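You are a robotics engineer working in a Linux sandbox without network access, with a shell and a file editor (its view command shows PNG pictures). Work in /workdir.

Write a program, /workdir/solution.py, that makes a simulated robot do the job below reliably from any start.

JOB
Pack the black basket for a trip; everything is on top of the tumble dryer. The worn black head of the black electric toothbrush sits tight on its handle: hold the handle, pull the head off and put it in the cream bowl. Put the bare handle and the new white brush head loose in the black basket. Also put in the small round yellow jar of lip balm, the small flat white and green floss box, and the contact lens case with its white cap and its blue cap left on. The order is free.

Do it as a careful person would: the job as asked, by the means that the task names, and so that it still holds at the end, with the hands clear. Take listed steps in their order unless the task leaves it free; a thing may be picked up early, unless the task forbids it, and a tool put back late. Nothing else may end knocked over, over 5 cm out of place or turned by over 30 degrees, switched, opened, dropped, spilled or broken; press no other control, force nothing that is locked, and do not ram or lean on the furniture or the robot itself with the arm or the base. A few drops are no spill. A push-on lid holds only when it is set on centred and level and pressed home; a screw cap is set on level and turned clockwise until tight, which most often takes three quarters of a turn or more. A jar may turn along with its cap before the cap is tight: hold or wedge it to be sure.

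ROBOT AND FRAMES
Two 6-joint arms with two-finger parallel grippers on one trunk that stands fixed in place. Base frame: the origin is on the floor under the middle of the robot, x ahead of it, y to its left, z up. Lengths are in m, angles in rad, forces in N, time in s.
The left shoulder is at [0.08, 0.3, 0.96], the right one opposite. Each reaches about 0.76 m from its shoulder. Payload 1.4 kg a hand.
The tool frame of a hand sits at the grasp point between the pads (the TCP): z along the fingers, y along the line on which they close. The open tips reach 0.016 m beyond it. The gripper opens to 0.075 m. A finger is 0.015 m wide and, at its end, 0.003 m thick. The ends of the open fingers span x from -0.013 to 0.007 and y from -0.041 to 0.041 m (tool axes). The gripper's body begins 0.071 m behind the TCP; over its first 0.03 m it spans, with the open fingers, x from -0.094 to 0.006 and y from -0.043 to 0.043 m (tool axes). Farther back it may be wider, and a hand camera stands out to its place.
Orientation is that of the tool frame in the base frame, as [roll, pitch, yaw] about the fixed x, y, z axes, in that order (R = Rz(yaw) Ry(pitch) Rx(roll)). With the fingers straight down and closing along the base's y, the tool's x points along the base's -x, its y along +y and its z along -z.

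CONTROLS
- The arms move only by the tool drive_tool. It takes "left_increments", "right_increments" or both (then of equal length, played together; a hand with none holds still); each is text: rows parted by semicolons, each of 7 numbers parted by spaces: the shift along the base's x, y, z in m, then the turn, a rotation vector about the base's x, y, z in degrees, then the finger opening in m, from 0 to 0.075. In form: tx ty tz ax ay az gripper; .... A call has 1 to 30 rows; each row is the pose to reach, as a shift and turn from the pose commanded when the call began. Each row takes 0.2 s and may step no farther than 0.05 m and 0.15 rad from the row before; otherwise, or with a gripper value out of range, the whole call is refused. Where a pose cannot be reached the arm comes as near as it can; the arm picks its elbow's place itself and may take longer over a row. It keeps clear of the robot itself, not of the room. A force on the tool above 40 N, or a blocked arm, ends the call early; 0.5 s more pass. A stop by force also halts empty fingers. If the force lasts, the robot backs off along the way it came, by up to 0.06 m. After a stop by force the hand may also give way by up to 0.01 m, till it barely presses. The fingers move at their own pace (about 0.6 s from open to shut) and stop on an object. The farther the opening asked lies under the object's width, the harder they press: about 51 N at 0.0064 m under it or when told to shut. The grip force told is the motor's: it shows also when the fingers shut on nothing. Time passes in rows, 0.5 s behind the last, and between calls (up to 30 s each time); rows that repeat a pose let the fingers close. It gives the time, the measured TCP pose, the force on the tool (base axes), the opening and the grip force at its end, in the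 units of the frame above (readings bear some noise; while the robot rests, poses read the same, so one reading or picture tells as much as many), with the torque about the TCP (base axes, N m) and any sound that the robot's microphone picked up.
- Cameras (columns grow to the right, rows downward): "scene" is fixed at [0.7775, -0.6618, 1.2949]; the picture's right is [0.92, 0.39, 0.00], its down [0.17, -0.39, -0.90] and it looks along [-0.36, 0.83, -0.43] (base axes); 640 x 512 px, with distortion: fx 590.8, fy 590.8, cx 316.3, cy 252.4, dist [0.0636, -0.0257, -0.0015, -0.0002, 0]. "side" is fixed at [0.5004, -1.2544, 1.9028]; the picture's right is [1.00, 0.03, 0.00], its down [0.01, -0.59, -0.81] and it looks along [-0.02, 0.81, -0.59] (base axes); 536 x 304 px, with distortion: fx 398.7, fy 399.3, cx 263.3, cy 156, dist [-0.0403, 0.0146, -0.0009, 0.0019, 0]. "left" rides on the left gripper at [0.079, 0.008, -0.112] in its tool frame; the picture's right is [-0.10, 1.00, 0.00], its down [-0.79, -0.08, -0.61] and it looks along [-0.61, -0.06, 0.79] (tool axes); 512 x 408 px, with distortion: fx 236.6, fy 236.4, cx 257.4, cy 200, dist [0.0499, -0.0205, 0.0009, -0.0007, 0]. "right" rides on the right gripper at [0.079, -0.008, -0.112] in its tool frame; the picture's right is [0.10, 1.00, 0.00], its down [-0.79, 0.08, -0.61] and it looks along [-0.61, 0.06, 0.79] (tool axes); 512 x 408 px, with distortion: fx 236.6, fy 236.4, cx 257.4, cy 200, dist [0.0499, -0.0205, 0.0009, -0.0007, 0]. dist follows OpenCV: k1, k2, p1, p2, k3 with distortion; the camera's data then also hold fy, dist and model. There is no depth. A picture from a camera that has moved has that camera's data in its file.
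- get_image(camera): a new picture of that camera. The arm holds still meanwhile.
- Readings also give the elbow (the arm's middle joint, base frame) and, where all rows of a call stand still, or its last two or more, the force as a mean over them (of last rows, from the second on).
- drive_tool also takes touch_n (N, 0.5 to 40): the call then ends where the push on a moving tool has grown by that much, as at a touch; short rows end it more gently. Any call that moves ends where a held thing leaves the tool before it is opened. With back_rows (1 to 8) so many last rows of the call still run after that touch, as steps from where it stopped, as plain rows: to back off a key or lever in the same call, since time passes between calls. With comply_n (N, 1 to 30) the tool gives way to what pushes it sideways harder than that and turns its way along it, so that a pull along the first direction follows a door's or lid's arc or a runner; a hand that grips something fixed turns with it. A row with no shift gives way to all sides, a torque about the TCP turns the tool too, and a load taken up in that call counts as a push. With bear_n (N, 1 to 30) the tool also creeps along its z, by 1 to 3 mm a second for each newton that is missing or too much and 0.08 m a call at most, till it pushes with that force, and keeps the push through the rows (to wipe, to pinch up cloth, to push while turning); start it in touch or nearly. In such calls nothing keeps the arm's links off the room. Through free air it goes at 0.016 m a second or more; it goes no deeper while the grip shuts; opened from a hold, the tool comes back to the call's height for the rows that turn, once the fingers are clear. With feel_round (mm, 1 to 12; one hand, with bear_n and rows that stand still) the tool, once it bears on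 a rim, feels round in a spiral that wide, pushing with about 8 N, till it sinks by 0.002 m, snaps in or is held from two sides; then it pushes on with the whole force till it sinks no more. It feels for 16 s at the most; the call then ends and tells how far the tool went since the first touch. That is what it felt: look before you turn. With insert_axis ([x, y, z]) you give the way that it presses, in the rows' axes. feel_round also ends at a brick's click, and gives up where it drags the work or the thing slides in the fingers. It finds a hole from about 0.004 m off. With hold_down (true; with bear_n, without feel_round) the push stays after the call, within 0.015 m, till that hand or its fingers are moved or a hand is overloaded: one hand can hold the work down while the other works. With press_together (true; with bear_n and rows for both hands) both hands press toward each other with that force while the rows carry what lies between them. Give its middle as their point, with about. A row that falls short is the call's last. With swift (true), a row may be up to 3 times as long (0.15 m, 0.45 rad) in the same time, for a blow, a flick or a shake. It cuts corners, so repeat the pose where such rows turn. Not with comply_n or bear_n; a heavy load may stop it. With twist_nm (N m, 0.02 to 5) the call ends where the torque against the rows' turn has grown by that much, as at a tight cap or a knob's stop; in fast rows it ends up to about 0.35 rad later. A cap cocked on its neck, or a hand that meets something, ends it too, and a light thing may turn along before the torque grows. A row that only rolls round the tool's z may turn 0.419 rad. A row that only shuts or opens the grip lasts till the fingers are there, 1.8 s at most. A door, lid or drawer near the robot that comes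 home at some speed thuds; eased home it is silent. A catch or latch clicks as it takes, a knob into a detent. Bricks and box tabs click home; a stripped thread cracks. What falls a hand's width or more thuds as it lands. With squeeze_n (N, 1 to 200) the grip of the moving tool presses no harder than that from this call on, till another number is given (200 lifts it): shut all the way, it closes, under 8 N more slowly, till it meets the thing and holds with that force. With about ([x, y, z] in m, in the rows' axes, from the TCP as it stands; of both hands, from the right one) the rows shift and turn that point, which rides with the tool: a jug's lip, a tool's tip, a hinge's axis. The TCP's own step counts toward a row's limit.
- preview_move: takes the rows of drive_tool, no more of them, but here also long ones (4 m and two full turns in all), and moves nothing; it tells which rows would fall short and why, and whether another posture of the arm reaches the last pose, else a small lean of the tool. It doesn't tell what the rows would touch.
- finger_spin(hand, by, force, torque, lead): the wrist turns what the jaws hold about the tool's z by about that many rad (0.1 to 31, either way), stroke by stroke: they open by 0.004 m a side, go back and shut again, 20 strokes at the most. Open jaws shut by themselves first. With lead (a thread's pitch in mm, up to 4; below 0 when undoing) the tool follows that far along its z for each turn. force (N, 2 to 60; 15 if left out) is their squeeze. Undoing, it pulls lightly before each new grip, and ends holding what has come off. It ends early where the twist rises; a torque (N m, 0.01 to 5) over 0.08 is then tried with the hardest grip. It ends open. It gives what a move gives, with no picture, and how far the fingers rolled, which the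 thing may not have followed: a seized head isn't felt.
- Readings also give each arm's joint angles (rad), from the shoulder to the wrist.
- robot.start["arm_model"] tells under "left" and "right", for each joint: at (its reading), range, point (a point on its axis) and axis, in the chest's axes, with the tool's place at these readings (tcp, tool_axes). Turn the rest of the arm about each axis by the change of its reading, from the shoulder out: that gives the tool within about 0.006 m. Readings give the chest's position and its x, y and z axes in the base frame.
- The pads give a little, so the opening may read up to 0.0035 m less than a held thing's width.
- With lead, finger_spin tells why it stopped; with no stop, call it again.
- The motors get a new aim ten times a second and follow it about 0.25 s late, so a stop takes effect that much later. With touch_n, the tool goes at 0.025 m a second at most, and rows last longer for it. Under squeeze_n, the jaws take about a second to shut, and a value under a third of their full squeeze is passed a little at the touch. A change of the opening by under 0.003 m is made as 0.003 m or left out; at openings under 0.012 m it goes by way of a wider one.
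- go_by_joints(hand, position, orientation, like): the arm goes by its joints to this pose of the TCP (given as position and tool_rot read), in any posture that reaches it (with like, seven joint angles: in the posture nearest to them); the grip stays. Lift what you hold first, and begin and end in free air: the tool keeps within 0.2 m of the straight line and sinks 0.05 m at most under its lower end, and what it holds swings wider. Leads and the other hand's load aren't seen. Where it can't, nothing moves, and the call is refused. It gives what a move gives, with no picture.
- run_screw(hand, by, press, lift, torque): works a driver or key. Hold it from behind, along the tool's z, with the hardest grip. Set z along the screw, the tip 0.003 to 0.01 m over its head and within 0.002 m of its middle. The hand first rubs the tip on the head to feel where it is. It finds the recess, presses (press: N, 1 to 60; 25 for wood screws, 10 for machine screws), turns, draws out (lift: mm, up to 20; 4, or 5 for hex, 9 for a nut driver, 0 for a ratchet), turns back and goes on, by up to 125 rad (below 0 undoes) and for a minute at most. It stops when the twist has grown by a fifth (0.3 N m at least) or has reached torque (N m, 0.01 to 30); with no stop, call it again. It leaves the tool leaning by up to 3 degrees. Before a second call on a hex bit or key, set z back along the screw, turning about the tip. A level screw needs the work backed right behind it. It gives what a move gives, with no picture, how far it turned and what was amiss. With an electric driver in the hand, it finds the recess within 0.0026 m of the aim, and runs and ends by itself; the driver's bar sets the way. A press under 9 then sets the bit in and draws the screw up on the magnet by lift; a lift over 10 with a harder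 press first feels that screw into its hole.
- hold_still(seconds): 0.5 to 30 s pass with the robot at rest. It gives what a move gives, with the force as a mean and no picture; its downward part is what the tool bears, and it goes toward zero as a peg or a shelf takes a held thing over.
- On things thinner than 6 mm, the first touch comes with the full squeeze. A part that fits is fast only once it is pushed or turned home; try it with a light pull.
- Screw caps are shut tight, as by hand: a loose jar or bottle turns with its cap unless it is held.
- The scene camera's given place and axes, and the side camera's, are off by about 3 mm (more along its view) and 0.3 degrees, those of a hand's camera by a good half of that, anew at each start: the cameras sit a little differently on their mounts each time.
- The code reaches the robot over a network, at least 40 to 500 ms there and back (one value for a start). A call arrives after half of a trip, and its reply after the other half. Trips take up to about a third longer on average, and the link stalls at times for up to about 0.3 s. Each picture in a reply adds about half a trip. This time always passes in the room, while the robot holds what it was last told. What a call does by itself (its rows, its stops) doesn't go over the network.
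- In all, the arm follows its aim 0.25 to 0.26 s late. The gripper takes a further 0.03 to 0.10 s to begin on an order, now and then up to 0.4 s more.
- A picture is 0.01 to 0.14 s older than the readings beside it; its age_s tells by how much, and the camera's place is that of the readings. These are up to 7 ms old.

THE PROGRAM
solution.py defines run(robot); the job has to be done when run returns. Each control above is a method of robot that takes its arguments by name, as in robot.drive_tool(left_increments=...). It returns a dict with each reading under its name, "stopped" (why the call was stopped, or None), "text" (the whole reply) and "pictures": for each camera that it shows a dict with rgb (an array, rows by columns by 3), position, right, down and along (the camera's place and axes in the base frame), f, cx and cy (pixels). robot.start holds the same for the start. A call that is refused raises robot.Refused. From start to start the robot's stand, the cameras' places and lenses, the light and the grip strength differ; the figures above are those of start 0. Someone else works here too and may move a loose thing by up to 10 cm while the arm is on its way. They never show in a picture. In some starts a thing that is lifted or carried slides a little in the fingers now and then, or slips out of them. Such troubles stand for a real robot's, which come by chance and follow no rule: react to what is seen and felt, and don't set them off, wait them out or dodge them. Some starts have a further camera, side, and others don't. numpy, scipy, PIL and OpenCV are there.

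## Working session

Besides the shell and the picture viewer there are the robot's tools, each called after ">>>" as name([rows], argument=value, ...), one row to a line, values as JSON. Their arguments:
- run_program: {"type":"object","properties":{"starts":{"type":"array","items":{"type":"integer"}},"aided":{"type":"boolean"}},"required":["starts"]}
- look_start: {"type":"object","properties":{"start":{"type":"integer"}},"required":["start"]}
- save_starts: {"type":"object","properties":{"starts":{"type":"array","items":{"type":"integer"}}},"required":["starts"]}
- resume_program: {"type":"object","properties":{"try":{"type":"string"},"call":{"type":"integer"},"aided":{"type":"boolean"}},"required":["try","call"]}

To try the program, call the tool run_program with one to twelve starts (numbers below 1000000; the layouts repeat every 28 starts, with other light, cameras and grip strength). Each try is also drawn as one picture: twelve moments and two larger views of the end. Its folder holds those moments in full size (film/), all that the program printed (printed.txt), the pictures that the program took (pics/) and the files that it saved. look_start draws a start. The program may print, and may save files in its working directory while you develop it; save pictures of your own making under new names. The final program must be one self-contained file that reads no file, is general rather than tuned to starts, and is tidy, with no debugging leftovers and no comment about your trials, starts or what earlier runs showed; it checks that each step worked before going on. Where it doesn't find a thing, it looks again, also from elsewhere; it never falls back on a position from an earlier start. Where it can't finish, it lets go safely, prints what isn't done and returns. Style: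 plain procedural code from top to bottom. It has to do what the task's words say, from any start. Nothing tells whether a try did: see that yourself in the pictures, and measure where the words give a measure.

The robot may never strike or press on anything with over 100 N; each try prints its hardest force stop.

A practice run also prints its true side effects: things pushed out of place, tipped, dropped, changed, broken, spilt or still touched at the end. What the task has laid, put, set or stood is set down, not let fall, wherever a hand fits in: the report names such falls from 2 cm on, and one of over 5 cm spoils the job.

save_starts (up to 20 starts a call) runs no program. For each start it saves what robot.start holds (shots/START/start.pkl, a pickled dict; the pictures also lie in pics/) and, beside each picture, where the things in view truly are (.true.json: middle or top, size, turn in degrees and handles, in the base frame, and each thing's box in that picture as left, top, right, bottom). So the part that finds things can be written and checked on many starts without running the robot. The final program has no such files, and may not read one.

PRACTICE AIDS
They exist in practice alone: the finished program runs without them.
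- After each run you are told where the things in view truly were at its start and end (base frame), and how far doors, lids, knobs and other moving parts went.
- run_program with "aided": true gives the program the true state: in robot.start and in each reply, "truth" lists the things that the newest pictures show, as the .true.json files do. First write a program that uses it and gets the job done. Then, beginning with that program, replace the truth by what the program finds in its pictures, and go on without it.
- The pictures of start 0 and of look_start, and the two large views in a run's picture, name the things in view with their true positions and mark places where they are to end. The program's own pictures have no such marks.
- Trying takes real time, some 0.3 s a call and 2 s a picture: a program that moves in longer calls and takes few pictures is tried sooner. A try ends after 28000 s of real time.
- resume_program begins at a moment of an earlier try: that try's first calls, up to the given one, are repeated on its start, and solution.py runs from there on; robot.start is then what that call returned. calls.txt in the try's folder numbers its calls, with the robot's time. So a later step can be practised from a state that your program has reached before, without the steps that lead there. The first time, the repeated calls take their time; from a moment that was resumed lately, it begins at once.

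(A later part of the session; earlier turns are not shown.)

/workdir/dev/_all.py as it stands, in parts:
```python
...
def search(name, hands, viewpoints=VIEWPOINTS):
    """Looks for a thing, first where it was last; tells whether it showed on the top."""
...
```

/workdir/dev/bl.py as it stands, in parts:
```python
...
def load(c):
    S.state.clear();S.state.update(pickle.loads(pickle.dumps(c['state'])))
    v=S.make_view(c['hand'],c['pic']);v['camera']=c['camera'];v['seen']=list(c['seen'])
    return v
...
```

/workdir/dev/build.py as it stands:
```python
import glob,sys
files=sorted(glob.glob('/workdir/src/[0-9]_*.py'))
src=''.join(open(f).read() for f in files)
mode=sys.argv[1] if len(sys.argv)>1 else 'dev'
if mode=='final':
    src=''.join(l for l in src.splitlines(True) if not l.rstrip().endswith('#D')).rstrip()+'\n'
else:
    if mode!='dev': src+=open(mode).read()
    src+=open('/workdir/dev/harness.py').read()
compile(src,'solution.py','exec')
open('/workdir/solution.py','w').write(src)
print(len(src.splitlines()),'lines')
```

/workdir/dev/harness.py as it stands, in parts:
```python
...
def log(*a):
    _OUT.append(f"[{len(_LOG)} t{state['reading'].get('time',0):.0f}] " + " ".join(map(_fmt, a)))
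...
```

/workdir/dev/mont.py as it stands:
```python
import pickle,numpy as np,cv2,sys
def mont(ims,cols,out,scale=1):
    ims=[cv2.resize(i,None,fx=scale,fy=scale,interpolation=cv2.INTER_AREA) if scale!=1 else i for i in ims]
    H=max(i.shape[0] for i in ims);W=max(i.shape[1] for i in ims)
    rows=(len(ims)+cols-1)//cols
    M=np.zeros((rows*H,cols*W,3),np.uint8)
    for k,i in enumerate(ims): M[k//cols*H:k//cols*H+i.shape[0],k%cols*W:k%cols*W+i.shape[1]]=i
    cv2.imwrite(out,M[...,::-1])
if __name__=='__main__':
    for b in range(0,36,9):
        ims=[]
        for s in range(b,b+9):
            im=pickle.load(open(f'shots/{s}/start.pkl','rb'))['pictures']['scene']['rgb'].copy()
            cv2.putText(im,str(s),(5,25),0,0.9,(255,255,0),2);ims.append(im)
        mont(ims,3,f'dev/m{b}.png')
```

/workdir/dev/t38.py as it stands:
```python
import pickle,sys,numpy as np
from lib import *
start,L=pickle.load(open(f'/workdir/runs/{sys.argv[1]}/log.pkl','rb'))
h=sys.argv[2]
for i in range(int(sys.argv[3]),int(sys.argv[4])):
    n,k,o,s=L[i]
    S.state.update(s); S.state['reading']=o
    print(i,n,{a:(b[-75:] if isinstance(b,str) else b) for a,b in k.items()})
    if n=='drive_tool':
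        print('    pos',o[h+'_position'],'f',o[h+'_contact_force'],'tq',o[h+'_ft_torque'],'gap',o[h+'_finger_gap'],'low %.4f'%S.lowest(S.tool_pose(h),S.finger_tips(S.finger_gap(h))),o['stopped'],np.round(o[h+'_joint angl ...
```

```bash
cd /workdir; grep -v -E "travel|peek|slide" runs/055_start129/log.txt | cut -c1-170 | sed -n 7,60p
```

```text
[17 t210] look left  |baske 4,-3,0 |bowl 2,4 |tooth 3,-3,0
[17 t210] pick toothbrush -0.0082 -inf
[17 t210] grasp toothbrush left <0.320,0.138,0.867|-22,34,-0>
[19 t214] look left  |baske 2,-2,1 |bowl 5,6 |tooth -4,-0,0
[22 t218] down True 0.0023 miss [0.0017,-0.0019,-0.0023] [-7.9, 4.5, 8.5] press 0.0081
[25 t220] gap 0.0271 55.2
[25 t220] handover plan [0.3914,-0.0688,0.1518] [-49.,-27.]
[33 t240] handover gap 0.0271
[36 t247] pull plan [0.369,0.1985] [-105.,19.,37.,-10.] 0.0195
[41 t262] set down toothbrush (-0.112,0.171,0.000|-105,t0) [0.0011,-0.001,-0.0131] 0.0335
[47 t267] down True 0.0101 miss [-0.0013,-0.0028,-0.0093] [3.1, 3.9, 7.5] press 0.0185
[50 t269] gap 0.0270 54.8
[50 t269] grasp toothbrush left <0.392,0.305,0.867|-104,19,0>
[52 t274] look left  |baske 2,-2,1
[55 t278] down True -0.0000 miss [-0.0012,-0.0013,-0.0005] [-0.6, 1.3, 6.7] press 0.0085
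[58 t281] gap 0.0092 54.6
[60 t283] pull [0.007,-0.003,0.001,-0.019,-0.015,-0.006] [0.01,-0.002,-0.001,0.001,0.019,0.001] 0.0093 0.0270 False
[61 t285] pull [0.017,-0.008,0.002,-0.038,-0.063,0.001] [0.024,-0.005,-0.001,0.004,0.042,0.008] 0.0092 0.0270 False
[62 t286] pull [0.028,-0.01,0.005,-0.046,-0.108,0.002] [0.036,-0.007,0.001,0.005,0.067,0.012] 0.0092 0.0270 False
[63 t288] pull [0.04,-0.011,0.008,-0.052,-0.157,0.006] [0.049,-0.007,0.003,0.007,0.09,0.018] 0.0092 0.0270 False
[64 t289] pull [0.049,-0.011,0.011,-0.049,-0.199,0.005] [0.061,-0.007,0.009,0.006,0.127,0.028] 0.0092 0.0268 False
[65 t289] HEARD heard: pop
[65 t291] pull [0.003,-0.001,0.003,-0.006,-0.014,0.01] [0.108,-0.007,0.,-0.012,0.028,0.017] 0.0092 0.0268 True
[65 t291] plan worn head left [-0.0016,0.0042,0.0208] [-65.,9.,18.,2.] 0.0214
[67 t295] look left  |bowl -5,10 ||held worn  -7,13,4 y-12 t29/70 foot0.915 ||held handl 10,3,9 y13 t7/98 foot0.844
[72 t301] placed True <0.002,-0.003,0.045|-68,9,19> miss [-0.0002,-0.0013,-0.0003] [-7.4, 0.3, -0.3] 0.0038
[85 t319] set down handle (-0.023,0.168,0.000|-140,t0) [-0.0042,-0.0046,-0.0128] 0.0278
[91 t326] down True 0.0098 miss [-0.0009,-0.0015,-0.0086] [4.5, 4.7, 5.6] press 0.0185
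[94 t328] gap 0.0271 55.1
[95 t328] look right  ||held handl 18,1,12 y1 t0/90 foot0.844
[96 t328] plan handle right [-0.0055,-0.0053,0.0158] [-43.,41.,-3.,24.] 0.0101
[98 t336] look right  |baske 2,-3,0 |mug 4,-6 |bowl 17,5 ||held handl -3,-7,1 y-20 t16/73 foot0.957
[103 t341] HEARD heard: click
[104 t342] HEARD heard: click
[104 t343] placed True <0.010,-0.003,0.051|-6,42,-2> miss [-0.0042,-0.0035,-0.0085] [3.0, 4.4, 3.8] 0.0144
[113 t355] packed ['floss', 'lip balm', 'lens case', 'new head', 'worn head', 'handle']
cpu 16
```

```bash
cd /workdir; grep -c "click" runs/0[345]*/log.txt | grep -v ":0" ; cd dev; python t38.py 055_start129 right 99 107 | cut -c1-220; python - <<'EOF'
import pickle
start,L=pickle.load(open('/workdir/runs/055_start129/log.pkl','rb'))
for i in (102,103):
    print([l for l in L[i][2]['text'].splitlines() if 'heard' in l])
EOF
```

```text
runs/037_start73/log.txt:1
runs/049_start105/log.txt:2
runs/049_start108/log.txt:1
runs/050_start108/log.txt:1
runs/055_start129/log.txt:2
99 drive_tool {'right_increments': ' 0.05728 0.00000; 0.00124 0.00097 -0.03140 -4.19921 5.52692 0.08592 0.00000'}
    pos [0.4766, 0.0185, 0.975] f [-5.9, -6.1, -3.7] tq [0.06, -0.04, 0.06] gap 0.027 low 0.1114 None [0.78 0.44 0.   1.51 0.41 2.16 0.74]
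100 drive_tool {'right_increments': ' 0.21287 0.00000; 0.00264 0.00278 -0.03575 -4.15828 6.12912 0.31931 0.00000'}
    pos [0.4789, 0.0223, 0.9404] f [-6.6, -8.2, -2.4] tq [0.02, -0.06, 0.02] gap 0.027 low 0.0767 None [0.78 0.57 0.   1.4  0.53 2.13 0.75]
101 drive_tool {'right_increments': ' 0.09569 0.00000; 0.00192 0.00010 -0.02867 -3.96314 5.05682 0.14354 0.00000'}
    pos [0.4802, 0.0224, 0.9134] f [-4.8, -5.2, -3.7] tq [-0.01, -0.06, -0.03] gap 0.027 low 0.0499 None [0.77 0.68 0.   1.28 0.64 2.11 0.76]
102 drive_tool {'right_increments': ' 0.01270 0.00000; 0.00188 0.00089 -0.02366 -3.14895 3.76161 0.02540 0.00000'}
    pos [0.4856, 0.0267, 0.8995] f [1.3, 1.4, 2.0] tq [-0.1, 0.04, 0.01] gap 0.027 low 0.0356 None [0.77 0.77 0.   1.16 0.73 2.12 0.76]
103 drive_tool {'right_increments': '-0.00352 -0.00341 -0.00976 -0.87037 1.42441 0.18890 0.00000'}
    pos [0.4863, 0.0269, 0.8981] f [3.0, 4.4, 3.8] tq [-0.02, 0.01, -0.03] gap 0.0268 low 0.0341 None [0.77 0.78 0.   1.16 0.73 2.11 0.75]
104 get_image {'camera': 'right'}
105 drive_tool {'right_increments': '0.00000 0.00000 0.01042 0.00000 0.00000 0.00000 0.00000'}
    pos [0.4859, 0.0263, 0.8989] f [-4.5, -4.7, -2.2] tq [0.04, -0.14, -0.01] gap 0.0268 low 0.0348 None [0.77 0.78 0.   1.15 0.74 2.11 0.75]
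106 drive_tool {'right_increments': '00 0.00000 0.03480; 0.00000 0.00000 0.00000 0.00000 0.00000 0.00000 0.03480'}
    pos [0.4842, 0.0227, 0.8992] f [-4.2, -4.0, -0.6] tq [0.01, -0.13, -0.02] gap 0.0349 low 0.0346 None [0.76 0.78 0.   1.14 0.76 2.11 0.75]
['heard: click']
['heard: click']
```

```bash
cd /workdir; for r in 037_start73 049_start105 049_start108 050_start108; do echo == $r; grep -v peek runs/$r/log.txt | grep -B2 -A1 "click" | cut -c1-170; done; grep -h HEARD runs/0[345]*/log.txt | sed 's/.*heard: //' | sort | uniq -c
```

```text
== 037_start73
[195 t317] travel right 18 margin 0.0014 top 1.014
[196 t317] STOP row 5 (right hand): the held thing left the tool; the commanded 
[196 t317] HEARD heard: click, click
[197 t323] LOST handle <0.456,0.201,0.963|43,47,16>
== 049_start105
[23 t40] travel left 12 margin 0.0020 top 1.014
[24 t40] STOP row 6 (left hand): the held thing left the tool; the commanded p
[24 t40] HEARD heard: click, click
[25 t44] LOST toothbrush <0.464,0.163,0.932|-10,25,-13>
--
[147 t251] look left  |baske 5,1,0 |tooth -1,6,1
[150 t255] down True -0.0018 miss [-0.0008,0.0013,0.0016] [0.7, 0.9, 2.3] press 0.0049
[153 t256] HEARD heard: click
[153 t257] gap 0.0274 50.9
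== 049_start108
[23 t40] travel left 13 margin 0.0020 top 1.033
[24 t40] STOP row 7 (left hand): the held thing left the tool; the commanded p
[24 t40] HEARD heard: click, click, click, click
[25 t44] LOST toothbrush <0.470,0.185,0.944|-6,28,-12>
== 050_start108
[168 t266] look right  |baske 8,3,1 |bowl 7,8
[171 t270] down True 0.0036 miss [-0.0002,0.0014,-0.0035] [-4.9, -7.2, 1.6] press 0.0104
[174 t271] HEARD heard: click
[174 t273] gap 0.0269 50.9
      4 click
      2 click, click
      1 click, click, click, click
     25 pop
      1 thud
```

```bash
cd /workdir/dev; cat > fin3.py <<'EOF'
import sys,glob,cv2,numpy as np
from mont import mont
ims=[]
for run in sys.argv[1:]:
    fs=sorted(glob.glob(f'/workdir/runs/{run}/pics/*_left.png'))
    for f in fs[-5:-3]+[fs[-2]]:
        im=cv2.imread(f)[...,::-1];im=(255*(im/255.)**0.8).astype(np.uint8).copy()
        cv2.putText(im,run+' '+f.split('/')[-1][:-4],(4,16),0,.5,(255,255,0),1);ims.append(im)
mont(ims,3,'/workdir/dev/v.png')
EOF
python fin3.py 052_start126 053_start134 053_start137
```

```text
(no output)
```

View /workdir/dev/v.png

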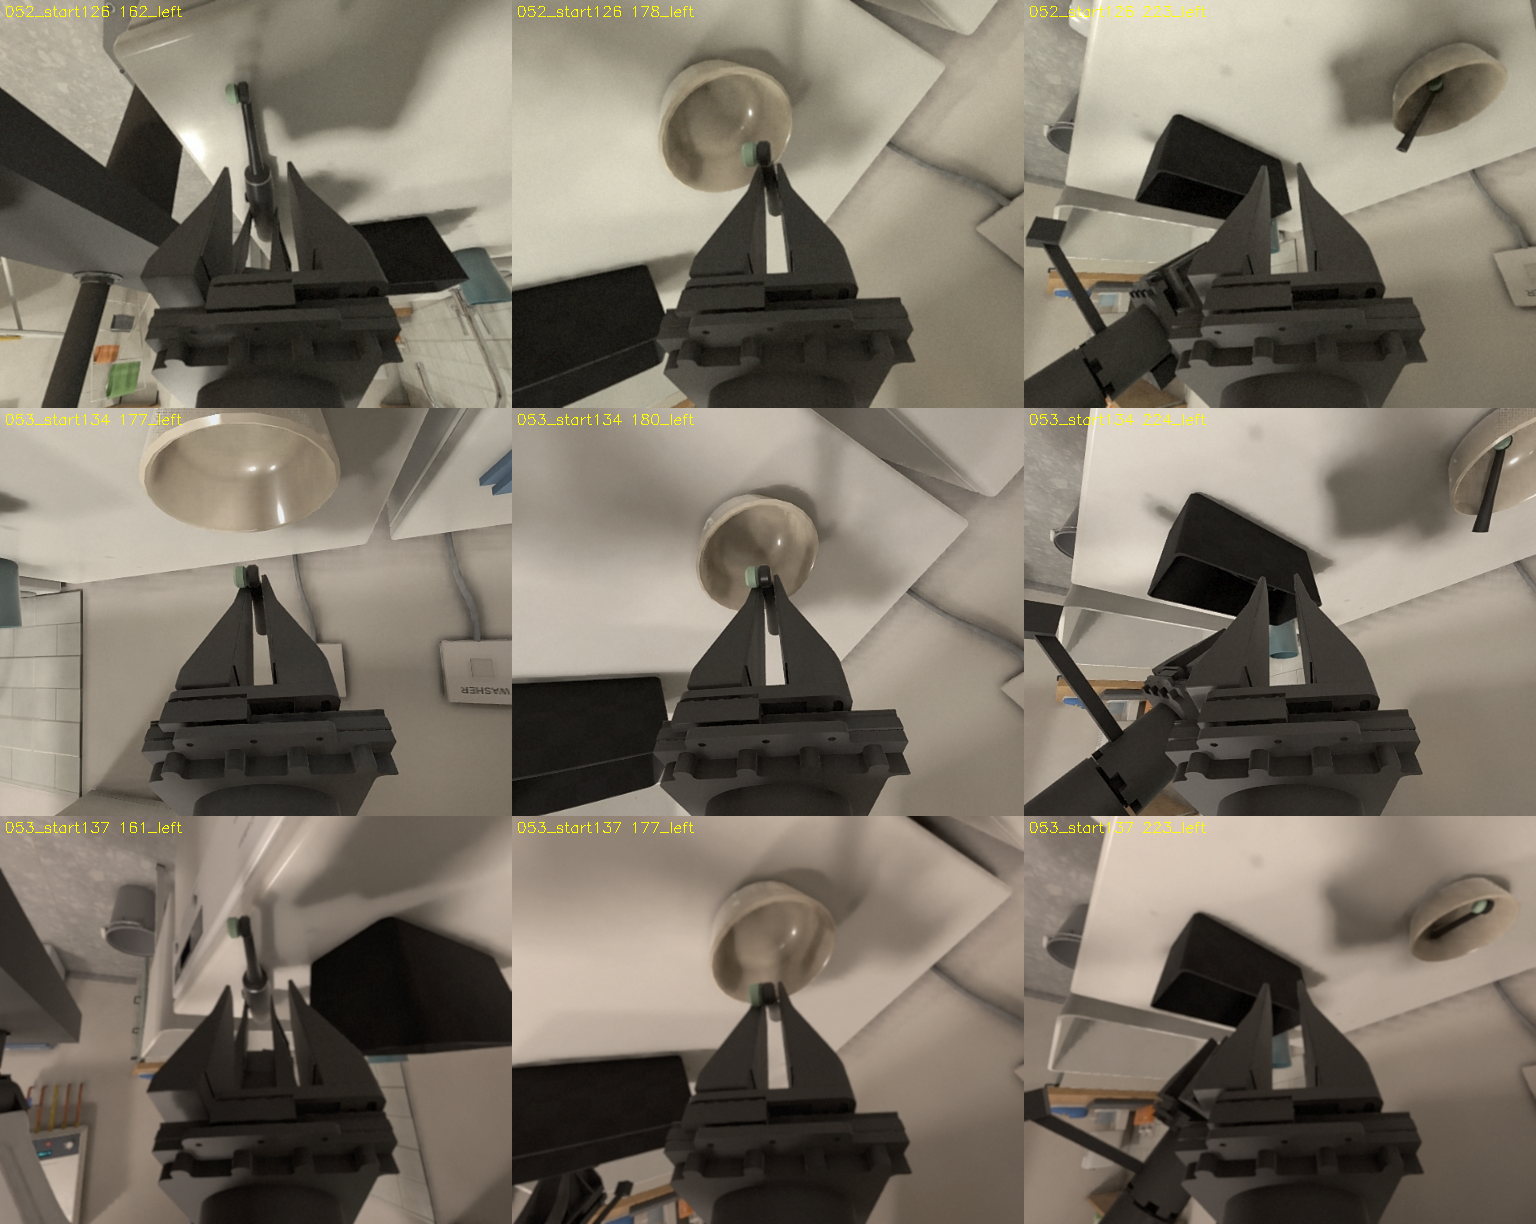

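```bash
cd /workdir; cat dev/only_brush.py; python dev/build.py dev/only_brush.py
```

```text
_survey = survey
_pack = pack
_FIRST = ("floss", "lip balm", "lens case", "new head")
def survey():
    state["resting"] = ["mug", "bowl", "toothbrush"]
    for hand in HANDS:
        set_gap(hand, FULL_OPEN)
    ok = _survey()
    b = state["places"]["basket"][:2, 3]
    state["known top"] = b + [-0.13, -0.222], b + [0.26, 0.288]
    return ok
def pack(name):
    if name in _FIRST:
        state["packed"][name] = shift(*GOALS[name][1:], FLOOR)
    else:
        _pack(name)
def check_packed():
    pass
1809 lines
```

```bash
cd /workdir; python dev/build.py
```

```text
1789 lines
```

>>> run_program(starts=[126,134,137], aided=true)

```text
start 126: the program ran to its end; ended at 380 s after 243 calls; force stops 0; side effects: none; picture: runs/056_start126/film.png
truly, at the start (base frame, m): electric toothbrush middle [0.506, 0.17, 0.866], turned -90.0 degrees; lip balm jar middle [0.54, -0.08, 0.863], turned -90.0 degrees; sealed floss box middle [0.47, 0.27, 0.858], turned -90.0 degrees; contact lens case middle [0.45, -0.09, 0.856], turned 0.0 degrees; new brush head middle [0.519, -0.181, 0.856], turned 0.0 degrees; tumble dryer water tank middle [0.378, 0.258, 0.768], slid to 0.0 (shut 0.0, open 0.2); worn brush head middle [0.389, 0.17, 0.865], turned -90.0 degrees; lather bowl middle [0.6, 0.27, 0.873], turned -90.0 degrees; washing machine start button middle [0.324, 0.445, 0.76], slid to -0.0 (shut 0.0, open 0.002); white lens case cap middle [0.434, -0.09, 0.86], turned 0.0 degrees; blue lens case cap middle [0.466, -0.09, 0.86], turned 0.0 degrees; tumble dryer program dial middle [0.296, 0.075, 0.776], turned to 0.0 degrees (shut 0.0, open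 315.0); black brush basket middle [0.48, 0.03, 0.895], turned 0.0 degrees; blue hand towel middle [0.581, 0.535, 0.858], its own corners [[0.428, 0.434, 0.855], [0.728, 0.434, 0.854], [0.729, 0.442, 0.863], [0.431, 0.443, 0.864]], 58% lying open; tooth mug middle [0.7, -0.15, 0.898], turned -90.0 degrees
truly, at the end (base frame, m): electric toothbrush middle [0.491, 0.012, 0.912], turned 109.0 degrees; black brush basket top [0.481, 0.03, 0.853], turned 0.0 degrees; lip balm jar middle [0.523, 0.042, 0.867], turned -76.0 degrees; sealed floss box middle [0.448, 0.021, 0.862], turned -179.0 degrees; new brush head middle [0.454, 0.059, 0.869], turned -140.0 degrees; tumble dryer water tank middle [0.378, 0.258, 0.768], slid to 0.0 (shut 0.0, open 0.2); tumble dryer start button middle [0.304, -0.185, 0.76], slid to -0.0 (shut 0.0, open 0.002); lather bowl middle [0.6, 0.27, 0.873], turned -90.0 degrees; blue hand towel middle [0.581, 0.535, 0.858], its own corners [[0.428, 0.434, 0.855], [0.728, 0.434, 0.854], [0.729, 0.442, 0.863], [0.431, 0.443, 0.864]], 58% lying open; tumble dryer program dial middle [0.296, 0.075, 0.776], turned to 0.0 degrees (shut 0.0, open 315.0); tumble dryer power button middle [0.304, -0.08, 0.76], slid to -0.0 (shut 0.0, open 0.002); blue lens case cap middle [0.485, 0.043, 0.864], turned 91.0 degrees; black brush basket middle [0.481, 0.03, 0.895], turned 0.0 degrees; toothbrush power button middle [0.524, 0.02, 0.915], slid to -0.0 (shut 0.0, open 0.003); white lens case cap middle [0.485, 0.011, 0.864], turned 91.0 degrees; tooth mug middle [0.7, -0.15, 0.898], turned -90.0 degrees
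truly, parts that move: tumble dryer water tank slides from 0 (shut) to 200 (open) mm: 0 at the start, 0 to 0 on the way, 0 at the end; washing machine start button slides from 0 (shut) to 2 (open) mm: -0 at the start, -0 to -0 on the way, -0 at the end; tumble dryer program dial turns from 0 (shut) to 315 (open) degrees: 0 at the start, 0 to 0 on the way, 0 at the end; washing machine program dial turns from 0 (shut) to 315 (open) degrees: 0 at the start, 0 to 0 on the way, 0 at the end; toothbrush power button slides from 0 (shut) to 3 (open) mm: -0 at the start, -0 to -0 on the way, -0 at the end; tumble dryer door turns from 0 (shut) to 130 (open) degrees: 0 at the start, 0 to 0 on the way, 0 at the end; washing machine power button slides from 0 (shut) to 2 (open) mm: -0 at the start, -0 to -0 on the way, -0 at the end; tumble dryer start button slides from 0 (shut) to 2 (open) mm: -0 at the start, -0 to -0 on the way, -0 at the end
Not done: the worn head is not known to be in the bowl.

start 134: the program ran to its end; ended at 326 s after 227 calls; force stops 0; side effects: none; picture: runs/056_start134/film.png
truly, at the start (base frame, m): electric toothbrush middle [0.506, 0.22, 0.866], turned -90.0 degrees; black brush basket top [0.48, 0.08, 0.853], turned 0.0 degrees; lip balm jar middle [0.54, -0.03, 0.863], turned -90.0 degrees; sealed floss box middle [0.47, 0.32, 0.858], turned -90.0 degrees; contact lens case middle [0.45, -0.04, 0.856], turned 0.0 degrees; new brush head middle [0.519, -0.131, 0.856], turned 0.0 degrees; worn brush head middle [0.389, 0.22, 0.865], turned -90.0 degrees; tumble dryer water tank middle [0.378, 0.308, 0.768], slid to 0.0 (shut 0.0, open 0.2); lather bowl middle [0.6, 0.32, 0.873], turned -90.0 degrees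; tumble dryer start button middle [0.304, -0.135, 0.76], slid to -0.0 (shut 0.0, open 0.002); tumble dryer program dial middle [0.296, 0.125, 0.776], turned to 0.0 degrees (shut 0.0, open 315.0); black brush basket middle [0.48, 0.08, 0.895], turned 0.0 degrees; washing machine start button middle [0.324, 0.495, 0.76], slid to -0.0 (shut 0.0, open 0.002); white lens case cap middle [0.434, -0.04, 0.86], turned 0.0 degrees; blue lens case cap middle [0.466, -0.04, 0.86], turned 0.0 degrees; blue hand towel middle [0.581, 0.585, 0.858], its own corners [[0.428, 0.484, 0.855], [0.728, 0.484, 0.854], [0.729, 0.492, 0.863], [0.431, 0.493, 0.864]], 58% lying open
truly, at the end (base frame, m): electric toothbrush middle [0.477, 0.096, 0.891], turned 96.0 degrees; lip balm jar middle [0.518, 0.09, 0.867], turned -69.0 degrees; sealed floss box middle [0.442, 0.081, 0.862], turned 179.0 degrees; new brush head middle [0.46, 0.076, 0.876], turned -84.0 degrees; tumble dryer water tank middle [0.378, 0.308, 0.768], slid to 0.0 (shut 0.0, open 0.2); worn brush head middle [0.593, 0.322, 0.882], turned 51.0 degrees; lather bowl middle [0.6, 0.32, 0.873], turned -90.0 degrees; white lens case cap middle [0.478, 0.096, 0.864], turned -91.0 degrees; black brush basket middle [0.48, 0.08, 0.895], turned 0.0 degrees; tumble dryer program dial middle [0.296, 0.125, 0.776], turned to 0.0 degrees (shut 0.0, open 315.0); blue lens case cap middle [0.478, 0.064, 0.864], turned -91.0 degrees; tumble dryer start button middle [0.304, -0.135, 0.76], slid to -0.0 (shut 0.0, open 0.002); blue hand towel middle [0.581, 0.585, 0.858], its own corners [[0.428, 0.484, 0.855], [0.728, 0.484, 0.854], [0.729, 0.492, 0.863], [0.431, 0.493, 0.864]], 58% lying open
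truly, parts that move: tumble dryer water tank slides from 0 (shut) to 200 (open) mm: 0 at the start, 0 to 0 on the way, 0 at the end; tumble dryer start button slides from 0 (shut) to 2 (open) mm: -0 at the start, -0 to -0 on the way, -0 at the end; tumble dryer program dial turns from 0 (shut) to 315 (open) degrees: 0 at the start, 0 to 0 on the way, 0 at the end; washing machine start button slides from 0 (shut) to 2 (open) mm: -0 at the start, -0 to -0 on the way, -0 at the end; tumble dryer power button slides from 0 (shut) to 2 (open) mm: -0 at the start, -0 to -0 on the way, -0 at the end; toothbrush power button slides from 0 (shut) to 3 (open) mm: 0.7 at the start, -0 to 0.7 on the way, -0 at the end

start 137: the program ran to its end; ended at 360 s after 227 calls; force stops 0; side effects: none; picture: runs/056_start137/film.png
truly, at the start (base frame, m): electric toothbrush middle [0.506, 0.22, 0.866], turned -90.0 degrees; black brush basket top [0.48, 0.08, 0.853], turned 0.0 degrees; lip balm jar middle [0.54, -0.03, 0.863], turned -90.0 degrees; sealed floss box middle [0.47, 0.32, 0.858], turned -90.0 degrees; contact lens case middle [0.45, -0.04, 0.856], turned 0.0 degrees; new brush head middle [0.519, -0.131, 0.856], turned 0.0 degrees; worn brush head middle [0.389, 0.22, 0.865], turned -90.0 degrees; tumble dryer water tank middle [0.378, 0.308, 0.768], slid to 0.0 (shut 0.0, open 0.2); lather bowl middle [0.6, 0.32, 0.873], turned -90.0 degrees; tumble dryer start button middle [0.304, -0.135, 0.76], slid to -0.0 (shut 0.0, open 0.002); tumble dryer program dial middle [0.296, 0.125, 0.776], turned to 0.0 degrees (shut 0.0, open 315.0); black brush basket middle [0.48, 0.08, 0.895], turned 0.0 degrees; washing machine start button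 middle [0.324, 0.495, 0.76], slid to -0.0 (shut 0.0, open 0.002); white lens case cap middle [0.434, -0.04, 0.86], turned 0.0 degrees; blue lens case cap middle [0.466, -0.04, 0.86], turned 0.0 degrees; tumble dryer power button middle [0.304, -0.03, 0.76], slid to -0.0 (shut 0.0, open 0.002)
truly, at the end (base frame, m): electric toothbrush middle [0.469, 0.094, 0.894], turned 101.0 degrees; black brush basket top [0.48, 0.079, 0.853], turned 0.0 degrees; lip balm jar middle [0.521, 0.092, 0.867], turned -77.0 degrees; sealed floss box middle [0.444, 0.077, 0.862], turned 180.0 degrees; new brush head middle [0.455, 0.078, 0.876], turned 25.0 degrees; tumble dryer water tank middle [0.378, 0.308, 0.768], slid to 0.0 (shut 0.0, open 0.2); washing machine start button middle [0.324, 0.495, 0.76], slid to -0.0 (shut 0.0, open 0.002); worn brush head middle [0.594, 0.321, 0.882], turned 84.0 degrees; lather bowl middle [0.603, 0.322, 0.873], turned -91.0 degrees; tumble dryer start button middle [0.304, -0.135, 0.76], slid to -0.0 (shut 0.0, open 0.002); tumble dryer program dial middle [0.296, 0.125, 0.776], turned to 0.0 degrees (shut 0.0, open 315.0); blue lens case cap middle [0.485, 0.099, 0.864], turned 93.0 degrees; black brush basket middle [0.48, 0.079, 0.895], turned 0.0 degrees; white lens case cap middle [0.487, 0.067, 0.864], turned 93.0 degrees; blue hand towel middle [0.581, 0.585, 0.858], its own corners [[0.428, 0.484, 0.855], [0.728, 0.484, 0.854], [0.729, 0.492, 0.863], [0.431, 0.493, 0.864]], 58% lying open; tumble dryer power button middle [0.304, -0.03, 0.76], slid to -0.0 (shut 0.0, open 0.002)
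truly, parts that move: tumble dryer water tank slides from 0 (shut) to 200 (open) mm: 0 at the start, 0 to 0 on the way, 0 at the end; tumble dryer start button slides from 0 (shut) to 2 (open) mm: -0 at the start, -0 to -0 on the way, -0 at the end; tumble dryer program dial turns from 0 (shut) to 315 (open) degrees: 0 at the start, 0 to 0 on the way, 0 at the end; washing machine start button slides from 0 (shut) to 2 (open) mm: -0 at the start, -0 to -0 on the way, -0 at the end; tumble dryer power button slides from 0 (shut) to 2 (open) mm: -0 at the start, -0 to -0 on the way, -0 at the end; toothbrush power button slides from 0 (shut) to 3 (open) mm: -0 at the start, -0 to -0 on the way, -0 at the end
```

```bash
cd /workdir; for r in runs/056_*; do echo == $r; grep -v -E "travel|slide" $r/log.txt | grep -A9 -B2 "HEARD heard: pop" | cut -c1-200; done
```

```text
== runs/056_start126
== runs/056_start134
[161 t233] pull [-0.005,0.002,0.03,0.033,-0.144,-0.013] [0.,0.002,0.018,0.009,0.115,0.01] 0.0097 0.0270 False
[162 t234] pull [-0.008,0.003,0.037,0.041,-0.181,-0.021] [-0.002,0.004,0.021,0.013,0.149,0.013] 0.0097 0.0270 False
[163 t234] HEARD heard: pop
[163 t236] pull [-0.054,-0.004,0.011,-0.005,-0.033,-0.001] [0.056,0.003,0.01,0.01,0.015,-0.019] 0.0097 0.0270 True
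[163 t236] plan worn head left [-0.0074,-0.0028,0.0188] [6.,26.,-0.,2.] 0.0101
[165 t241] look left  |bowl -15,19 ||held worn  -13,20,-9 y-89 t22/56 foot0.92 ||held handl -1,7,-3 y2 t8/90 foot0.861
[165 t241] plan worn head left [-0.0096,-0.,0.0188] [-21.,25.,0.,0.] 0.0122
[167 t244] look left  |baske -4,9,2 |mug 2,14 |bowl -14,18 ||held worn  -13,20,-5 y-89 t27/52 foot0.907 ||held handl -2,8,-2 y2 t8/90 foot0.861
[173 t250] placed True <-0.002,-0.003,0.041|-17,25,-0> miss [0.0003,0.0004,0.0023] [-8.1, 0.0, -1.6] 0.0032
[174 t250] peek left  |baske -4,9,2 |bowl -14,18 ||held worn  -14,19,-7 y-89 t26/53 foot0.868 ||held handl -2,8,-2 y3 t8/90 foot0.861
[181 t256] peek left  |baske -4,9,2 |bowl -14,18 ||held handl -2,8,-2 y3 t8/90 foot0.861
[183 t259] STOP row 13 (right hand): the held thing left the tool; the commanded
== runs/056_start137
[161 t262] pull [0.008,0.003,0.025,0.033,-0.138,-0.013] [0.017,0.001,0.018,0.016,0.102,0.019] 0.0097 0.0270 False
[162 t263] pull [0.009,0.004,0.033,0.044,-0.176,-0.014] [0.02,0.003,0.022,0.024,0.134,0.023] 0.0097 0.0270 False
[163 t263] HEARD heard: pop
[163 t264] pull [-0.036,-0.001,0.004,0.002,-0.017,0.001] [0.076,-0.003,0.007,-0.002,0.009,-0.005] 0.0097 0.0270 True
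[163 t264] plan worn head left [-0.0067,-0.0023,0.0196] [26.,25.,-9.,0.] 0.0343
[166 t272] look left  |bowl 9,0 ||held worn  1,-1,2 y-108 t26/58 foot0.903 ||held handl -1,-6,-5 y127 t7/90 foot0.862
[172 t279] placed True <-0.002,-0.000,0.045|28,25,-9> miss [-0.0007,-0.0002,-0.0001] [-11.9, -0.1, -1.3] 0.0041
[173 t279] peek left  |baske 4,-7,-1 |bowl 6,-2 ||held worn  2,-4,2 y-109 t26/58 foot0.862 ||held handl -0,-7,-5 y120 t7/90 foot0.862
[180 t286] peek left  |baske 4,-7,-1 |bowl 6,-2 ||held handl -1,-7,-6 y114 t7/90 foot0.863
[186 t301] set down handle (-0.032,-0.153,0.000|-179,t0) [-0.0072,-0.0047,-0.0087] 0.0239
[188 t302] peek right  |baske 4,-7,-1 |bowl ||held handl 0,-6,-3 y-109 t3/82 foot0.849
[192 t308] down True 0.0004 miss [-0.0027,-0.0016,-0.0006] [-4.9, -2.9, 0.6] press 0.0064
```

```bash
cd /workdir; grep -v -E "slide" runs/056_start126/log.txt | sed -n '/pull plan/,$p' | cut -c1-190 | head -64
```

```text
[132 t206] pull plan [0.3528,0.1868] [-102.,21.,39.,-10.] 0.0688
[132 t206] travel right 22 margin -0.0040 top 1.01
[137 t219] set down toothbrush (-0.128,0.158,0.000|-101,t0) [0.0004,-0.0018,-0.0063] 0.0012
[139 t220] peek right  |baske -2,-3,-1 |bowl 7,2 ||held tooth -2,2,1 y179 t1/90 foot0.849
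[143 t224] down True 0.0045 miss [-0.0012,-0.0016,-0.0038] [1.9, 0.5, 7.0] press 0.0047
[145 t225] peek right  |baske -2,-3,-1 |bowl 7,2
[146 t227] gap 0.0272 58
[146 t227] grasp toothbrush left <0.374,0.294,0.865|-102,21,0>
[146 t227] travel left 18 margin 0.0020 top 1.02
[148 t232] look left  |baske -1,-4,-1 |tooth -2,2,1
[151 t236] down True 0.0023 miss [0.0003,-0.0017,-0.0024] [1.1, 2.3, 6.7] press 0.0094
[153 t236] peek left  |baske -1,-4,-1 |bowl 7,2
[154 t238] gap 0.0095 58.2
[156 t240] pull [0.007,-0.002,0.002,-0.011,-0.023,-0.01] [0.011,-0.002,0.002,0.,0.017,-0.002] 0.0095 0.0272 False
[157 t242] pull [0.004,-0.002,0.002,-0.011,-0.012,-0.007] [0.028,-0.003,0.008,0.004,0.029,0.003] 0.0095 0.0265 False
[158 t243] pull [0.01,-0.004,0.003,-0.015,-0.044,-0.008] [0.035,-0.004,0.014,0.008,0.069,0.014] 0.0095 0.0265 False
[159 t245] pull [0.005,-0.004,0.003,-0.015,-0.037,-0.003] [0.063,-0.006,0.007,-0.004,0.042,0.018] 0.0068 0.0265 False
[160 t246] pull [0.015,-0.006,0.006,-0.02,-0.084,-0.004] [0.074,-0.008,0.012,0.004,0.061,0.024] 0.0068 0.0265 False
[161 t248] pull [0.024,-0.007,0.008,-0.024,-0.128,-0.003] [0.086,-0.008,0.015,0.008,0.086,0.036] 0.0068 0.0269 False
[161 t248] plan worn head left [0.0039,0.0028,0.022] [60.,45.,-2.,0.] 0.0153
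[161 t248] travel left 31 margin 0.0020 top 0.9453
[162 t248] STOP row 10 (left hand): the held thing left the tool; the commanded 
[163 t252] LOST worn head <0.390,0.278,0.946|-81,17,-7>
[163 t252] travel left 15 margin 0.0020 top 1.02
[164 t256] travel right 16 margin 0.0002 top 0.9477
[168 t264] set down handle (-0.034,0.181,0.000|-131,t0) [-0.0048,-0.0068,-0.0131] 0.0261
[170 t265] peek right  |baske -1,-4,-1 |bowl 7,2 ||held handl -14,-15,12 y-14 t4/90 foot0.85
[174 t270] down True 0.0031 miss [-0.0008,-0.0008,-0.0017] [-9.6, -12.1, 0.0] press 0.0087
[176 t271] peek right  |baske -1,-4,-1 |bowl 7,2
[177 t273] gap 0.0269 57.6
[178 t273] look right  |bowl 11,-1 ||held handl -11,-17,5 y-0 t0/90 foot0.845
[179 t273] peek right  |baske -1,-4,-1 |bowl 11,-1 ||held handl -11,-17,5 y-0 t0/90 foot0.845
[179 t273] plan handle right [-0.0023,-0.0094,0.0057] [-45.,26.,-5.,11.] 0.0252
[179 t273] travel right 20 margin 0.0020 top 1.026
[181 t280] look right  |baske -1,-4,-1 |mug 2,-13 |bowl 3,-6 ||held handl -18,-3,8 y11 t16/101 foot0.938
[186 t286] placed False <-0.016,-0.011,0.061|-7,26,-5> miss [0.0019,0.0032,-0.0107] [-5.7, -4.5, 3.5] 0.0239
[187 t286] peek right  |baske -2,-4,-1 |bowl 3,-6 ||held handl -20,-0,-10 y-22 t24/67 foot0.864
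[189 t288] SHORT right hand out of reach, approached as far as the arm can: row 1 (row 1: the arm can't take that pose from this posture;
[193 t293] peek right  |baske -2,-4,-1 |bowl 3,-6
[193 t293] travel right 19 margin 0.0020 top 1.02
[194 t298] travel left 7 margin 0.0020 top 1.019
[196 t300] look left  |baske -2,-4,-1 |bowl 1,-2
[196 t300] travel left 7 margin 0.0020 top 1.04
[198 t302] look left  |baske -2,-5,-1 |bowl 11,-4
[198 t302] travel left 8 margin 0.0020 top 1.04
[200 t305] look left  |baske -2,-5,-1 |bowl 4,-2
[200 t305] travel left 10 margin 0.0020 top 1.009
[202 t308] look left  |baske -2,-4,-1 |bowl 3,-2
[202 t308] travel left 10 margin 0.0020 top 1.04
[204 t311] look left  |baske -2,-4,-1 |bowl -0,-6
[204 t311] travel left 11 margin 0.0020 top 1.038
[206 t314] look left  |baske -2,-4,-0 |bowl 2,-1
[206 t314] travel left 11 margin 0.0020 top 1.004
[208 t317] look left  |baske -2,-4,-0 |bowl 4,-2
[208 t317] travel left 12 margin 0.0020 top 1.02
[210 t321] look left  |baske -3,-4,-0 |bowl -6,-5
[210 t321] travel left 14 margin 0.0020 top 1.021
[212 t325] look left  |baske -3,-4,-0
[212 t325] travel left 15 margin 0.0020 top 1.02
[213 t329] travel right 7 margin 0.0020 top 1.04
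[215 t331] look right  |baske -2,-3,-0
[215 t331] travel right 8 margin 0.0020 top 1.034
[217 t333] look right  |baske -2,-2,-0 |mug 3,-0
[217 t333] travel right 10 margin 0.0020 top 1
```

View /workdir/runs/056_start126/film.png

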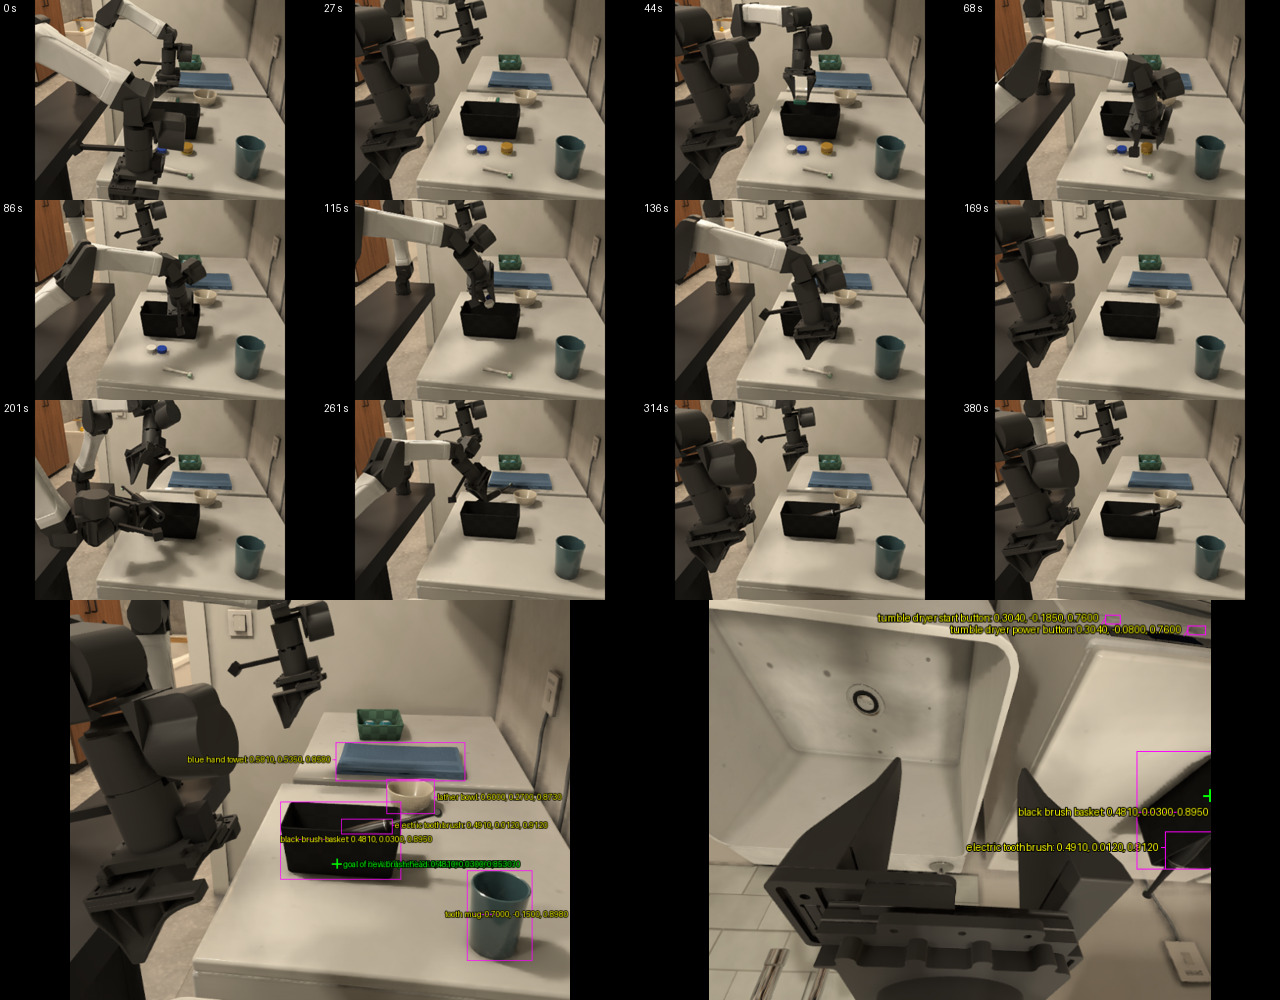

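```bash
cd /workdir/dev; cat > t43.py <<'EOF'
import glob,re
for f in sorted(glob.glob('/workdir/runs/0[3-5]*/log.txt')):
    L=open(f).read().splitlines()
    idx=[i for i,l in enumerate(L) if '] pull [' in l]
    if not idx: continue
    last=L[idx[-1]]; 
    grp=[idx[-1]]
    for i in idx[::-1][1:]:
        if grp[-1]-i<=3: grp.append(i)
        else: break
    first=L[grp[-1]]
    def p(l):
        m=re.search(r'pull \[([^\]]*)\] \[([^\]]*)\] (\S+) (\S+) (\S+)',l)
        if not m: return None
        return float(m[2].split(',')[0])-float(m[1].split(',')[0]),float(m[3]),float(m[4]),m[5]
    a,b=p(first),p(last)
    if a is None: continue
    pre=p(L[grp[1]]) if len(grp)>1 else a
    pop=any('True' in L[i] for i in grp)
    print(f.split('/')[3],len(grp),'sep before %.3f after %.3f'%(pre[0],b[0]),'gap %.1f>%.1f'%(a[1]*1e3,b[1]*1e3),'%.1f>%.1f'%(a[2]*1e3,b[2]*1e3),'pop' if pop else 'NOPOP')
EOF
python t43.py | tail -70
```

```text
032_start100 6 sep before 0.007 after 0.103 gap 9.5>9.5 27.3>27.3 pop
032_start102 7 sep before 0.012 after 0.127 gap 9.4>9.4 26.9>26.9 pop
037_start100 5 sep before 0.007 after 0.075 gap 9.5>9.5 26.9>27.3 pop
037_start102 7 sep before 0.013 after 0.129 gap 10.1>10.1 26.9>26.9 pop
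037_start49 7 sep before 0.014 after 0.132 gap 9.9>9.7 27.1>27.1 pop
037_start62 6 sep before 0.012 after 0.105 gap 9.5>9.5 26.9>26.8 pop
037_start70 6 sep before 0.009 after 0.108 gap 9.6>9.8 26.9>26.9 pop
037_start73 6 sep before 0.010 after 0.100 gap 9.7>9.7 26.9>26.9 pop
039_start106 6 sep before 0.007 after 0.106 gap 9.6>9.6 27.2>27.2 pop
039_start108 6 sep before 0.010 after 0.108 gap 9.7>9.7 27.3>26.9 pop
049_start104 5 sep before 0.009 after 0.082 gap 9.4>9.4 27.0>27.0 pop
049_start105 5 sep before 0.011 after 0.085 gap 9.6>9.6 27.0>27.0 pop
049_start106 5 sep before 0.010 after 0.087 gap 9.3>9.3 27.2>27.2 pop
049_start107 6 sep before 0.011 after 0.107 gap 9.4>9.4 26.8>26.8 pop
049_start108 6 sep before 0.014 after 0.111 gap 9.7>9.7 27.3>26.9 pop
049_start109 5 sep before 0.010 after 0.087 gap 9.6>9.9 27.0>27.0 pop
050_start105 6 sep before 0.013 after 0.115 gap 10.0>10.0 27.0>26.6 pop
050_start106 6 sep before 0.011 after 0.110 gap 9.6>7.4 26.9>26.6 pop
050_start108 5 sep before 0.009 after 0.098 gap 9.4>9.4 26.9>26.9 pop
050_start110 4 sep before 0.007 after 0.065 gap 9.7>9.7 26.9>26.9 pop
050_start112 5 sep before 0.007 after 0.092 gap 9.7>9.6 27.0>26.9 pop
051_start105 6 sep before 0.011 after 0.113 gap 9.6>9.6 26.6>26.6 pop
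051_start106 5 sep before 0.008 after 0.090 gap 10.2>10.2 26.6>26.9 pop
051_start108 5 sep before 0.009 after 0.093 gap 9.4>9.4 26.9>26.9 pop
055_start129 6 sep before 0.012 after 0.105 gap 9.3>9.2 27.0>26.8 pop
056_start126 6 sep before 0.059 after 0.062 gap 9.5>6.8 27.2>26.9 NOPOP
056_start134 6 sep before 0.006 after 0.110 gap 9.7>9.7 27.2>27.0 pop
056_start137 6 sep before 0.011 after 0.112 gap 9.7>9.7 27.2>27.0 pop
```

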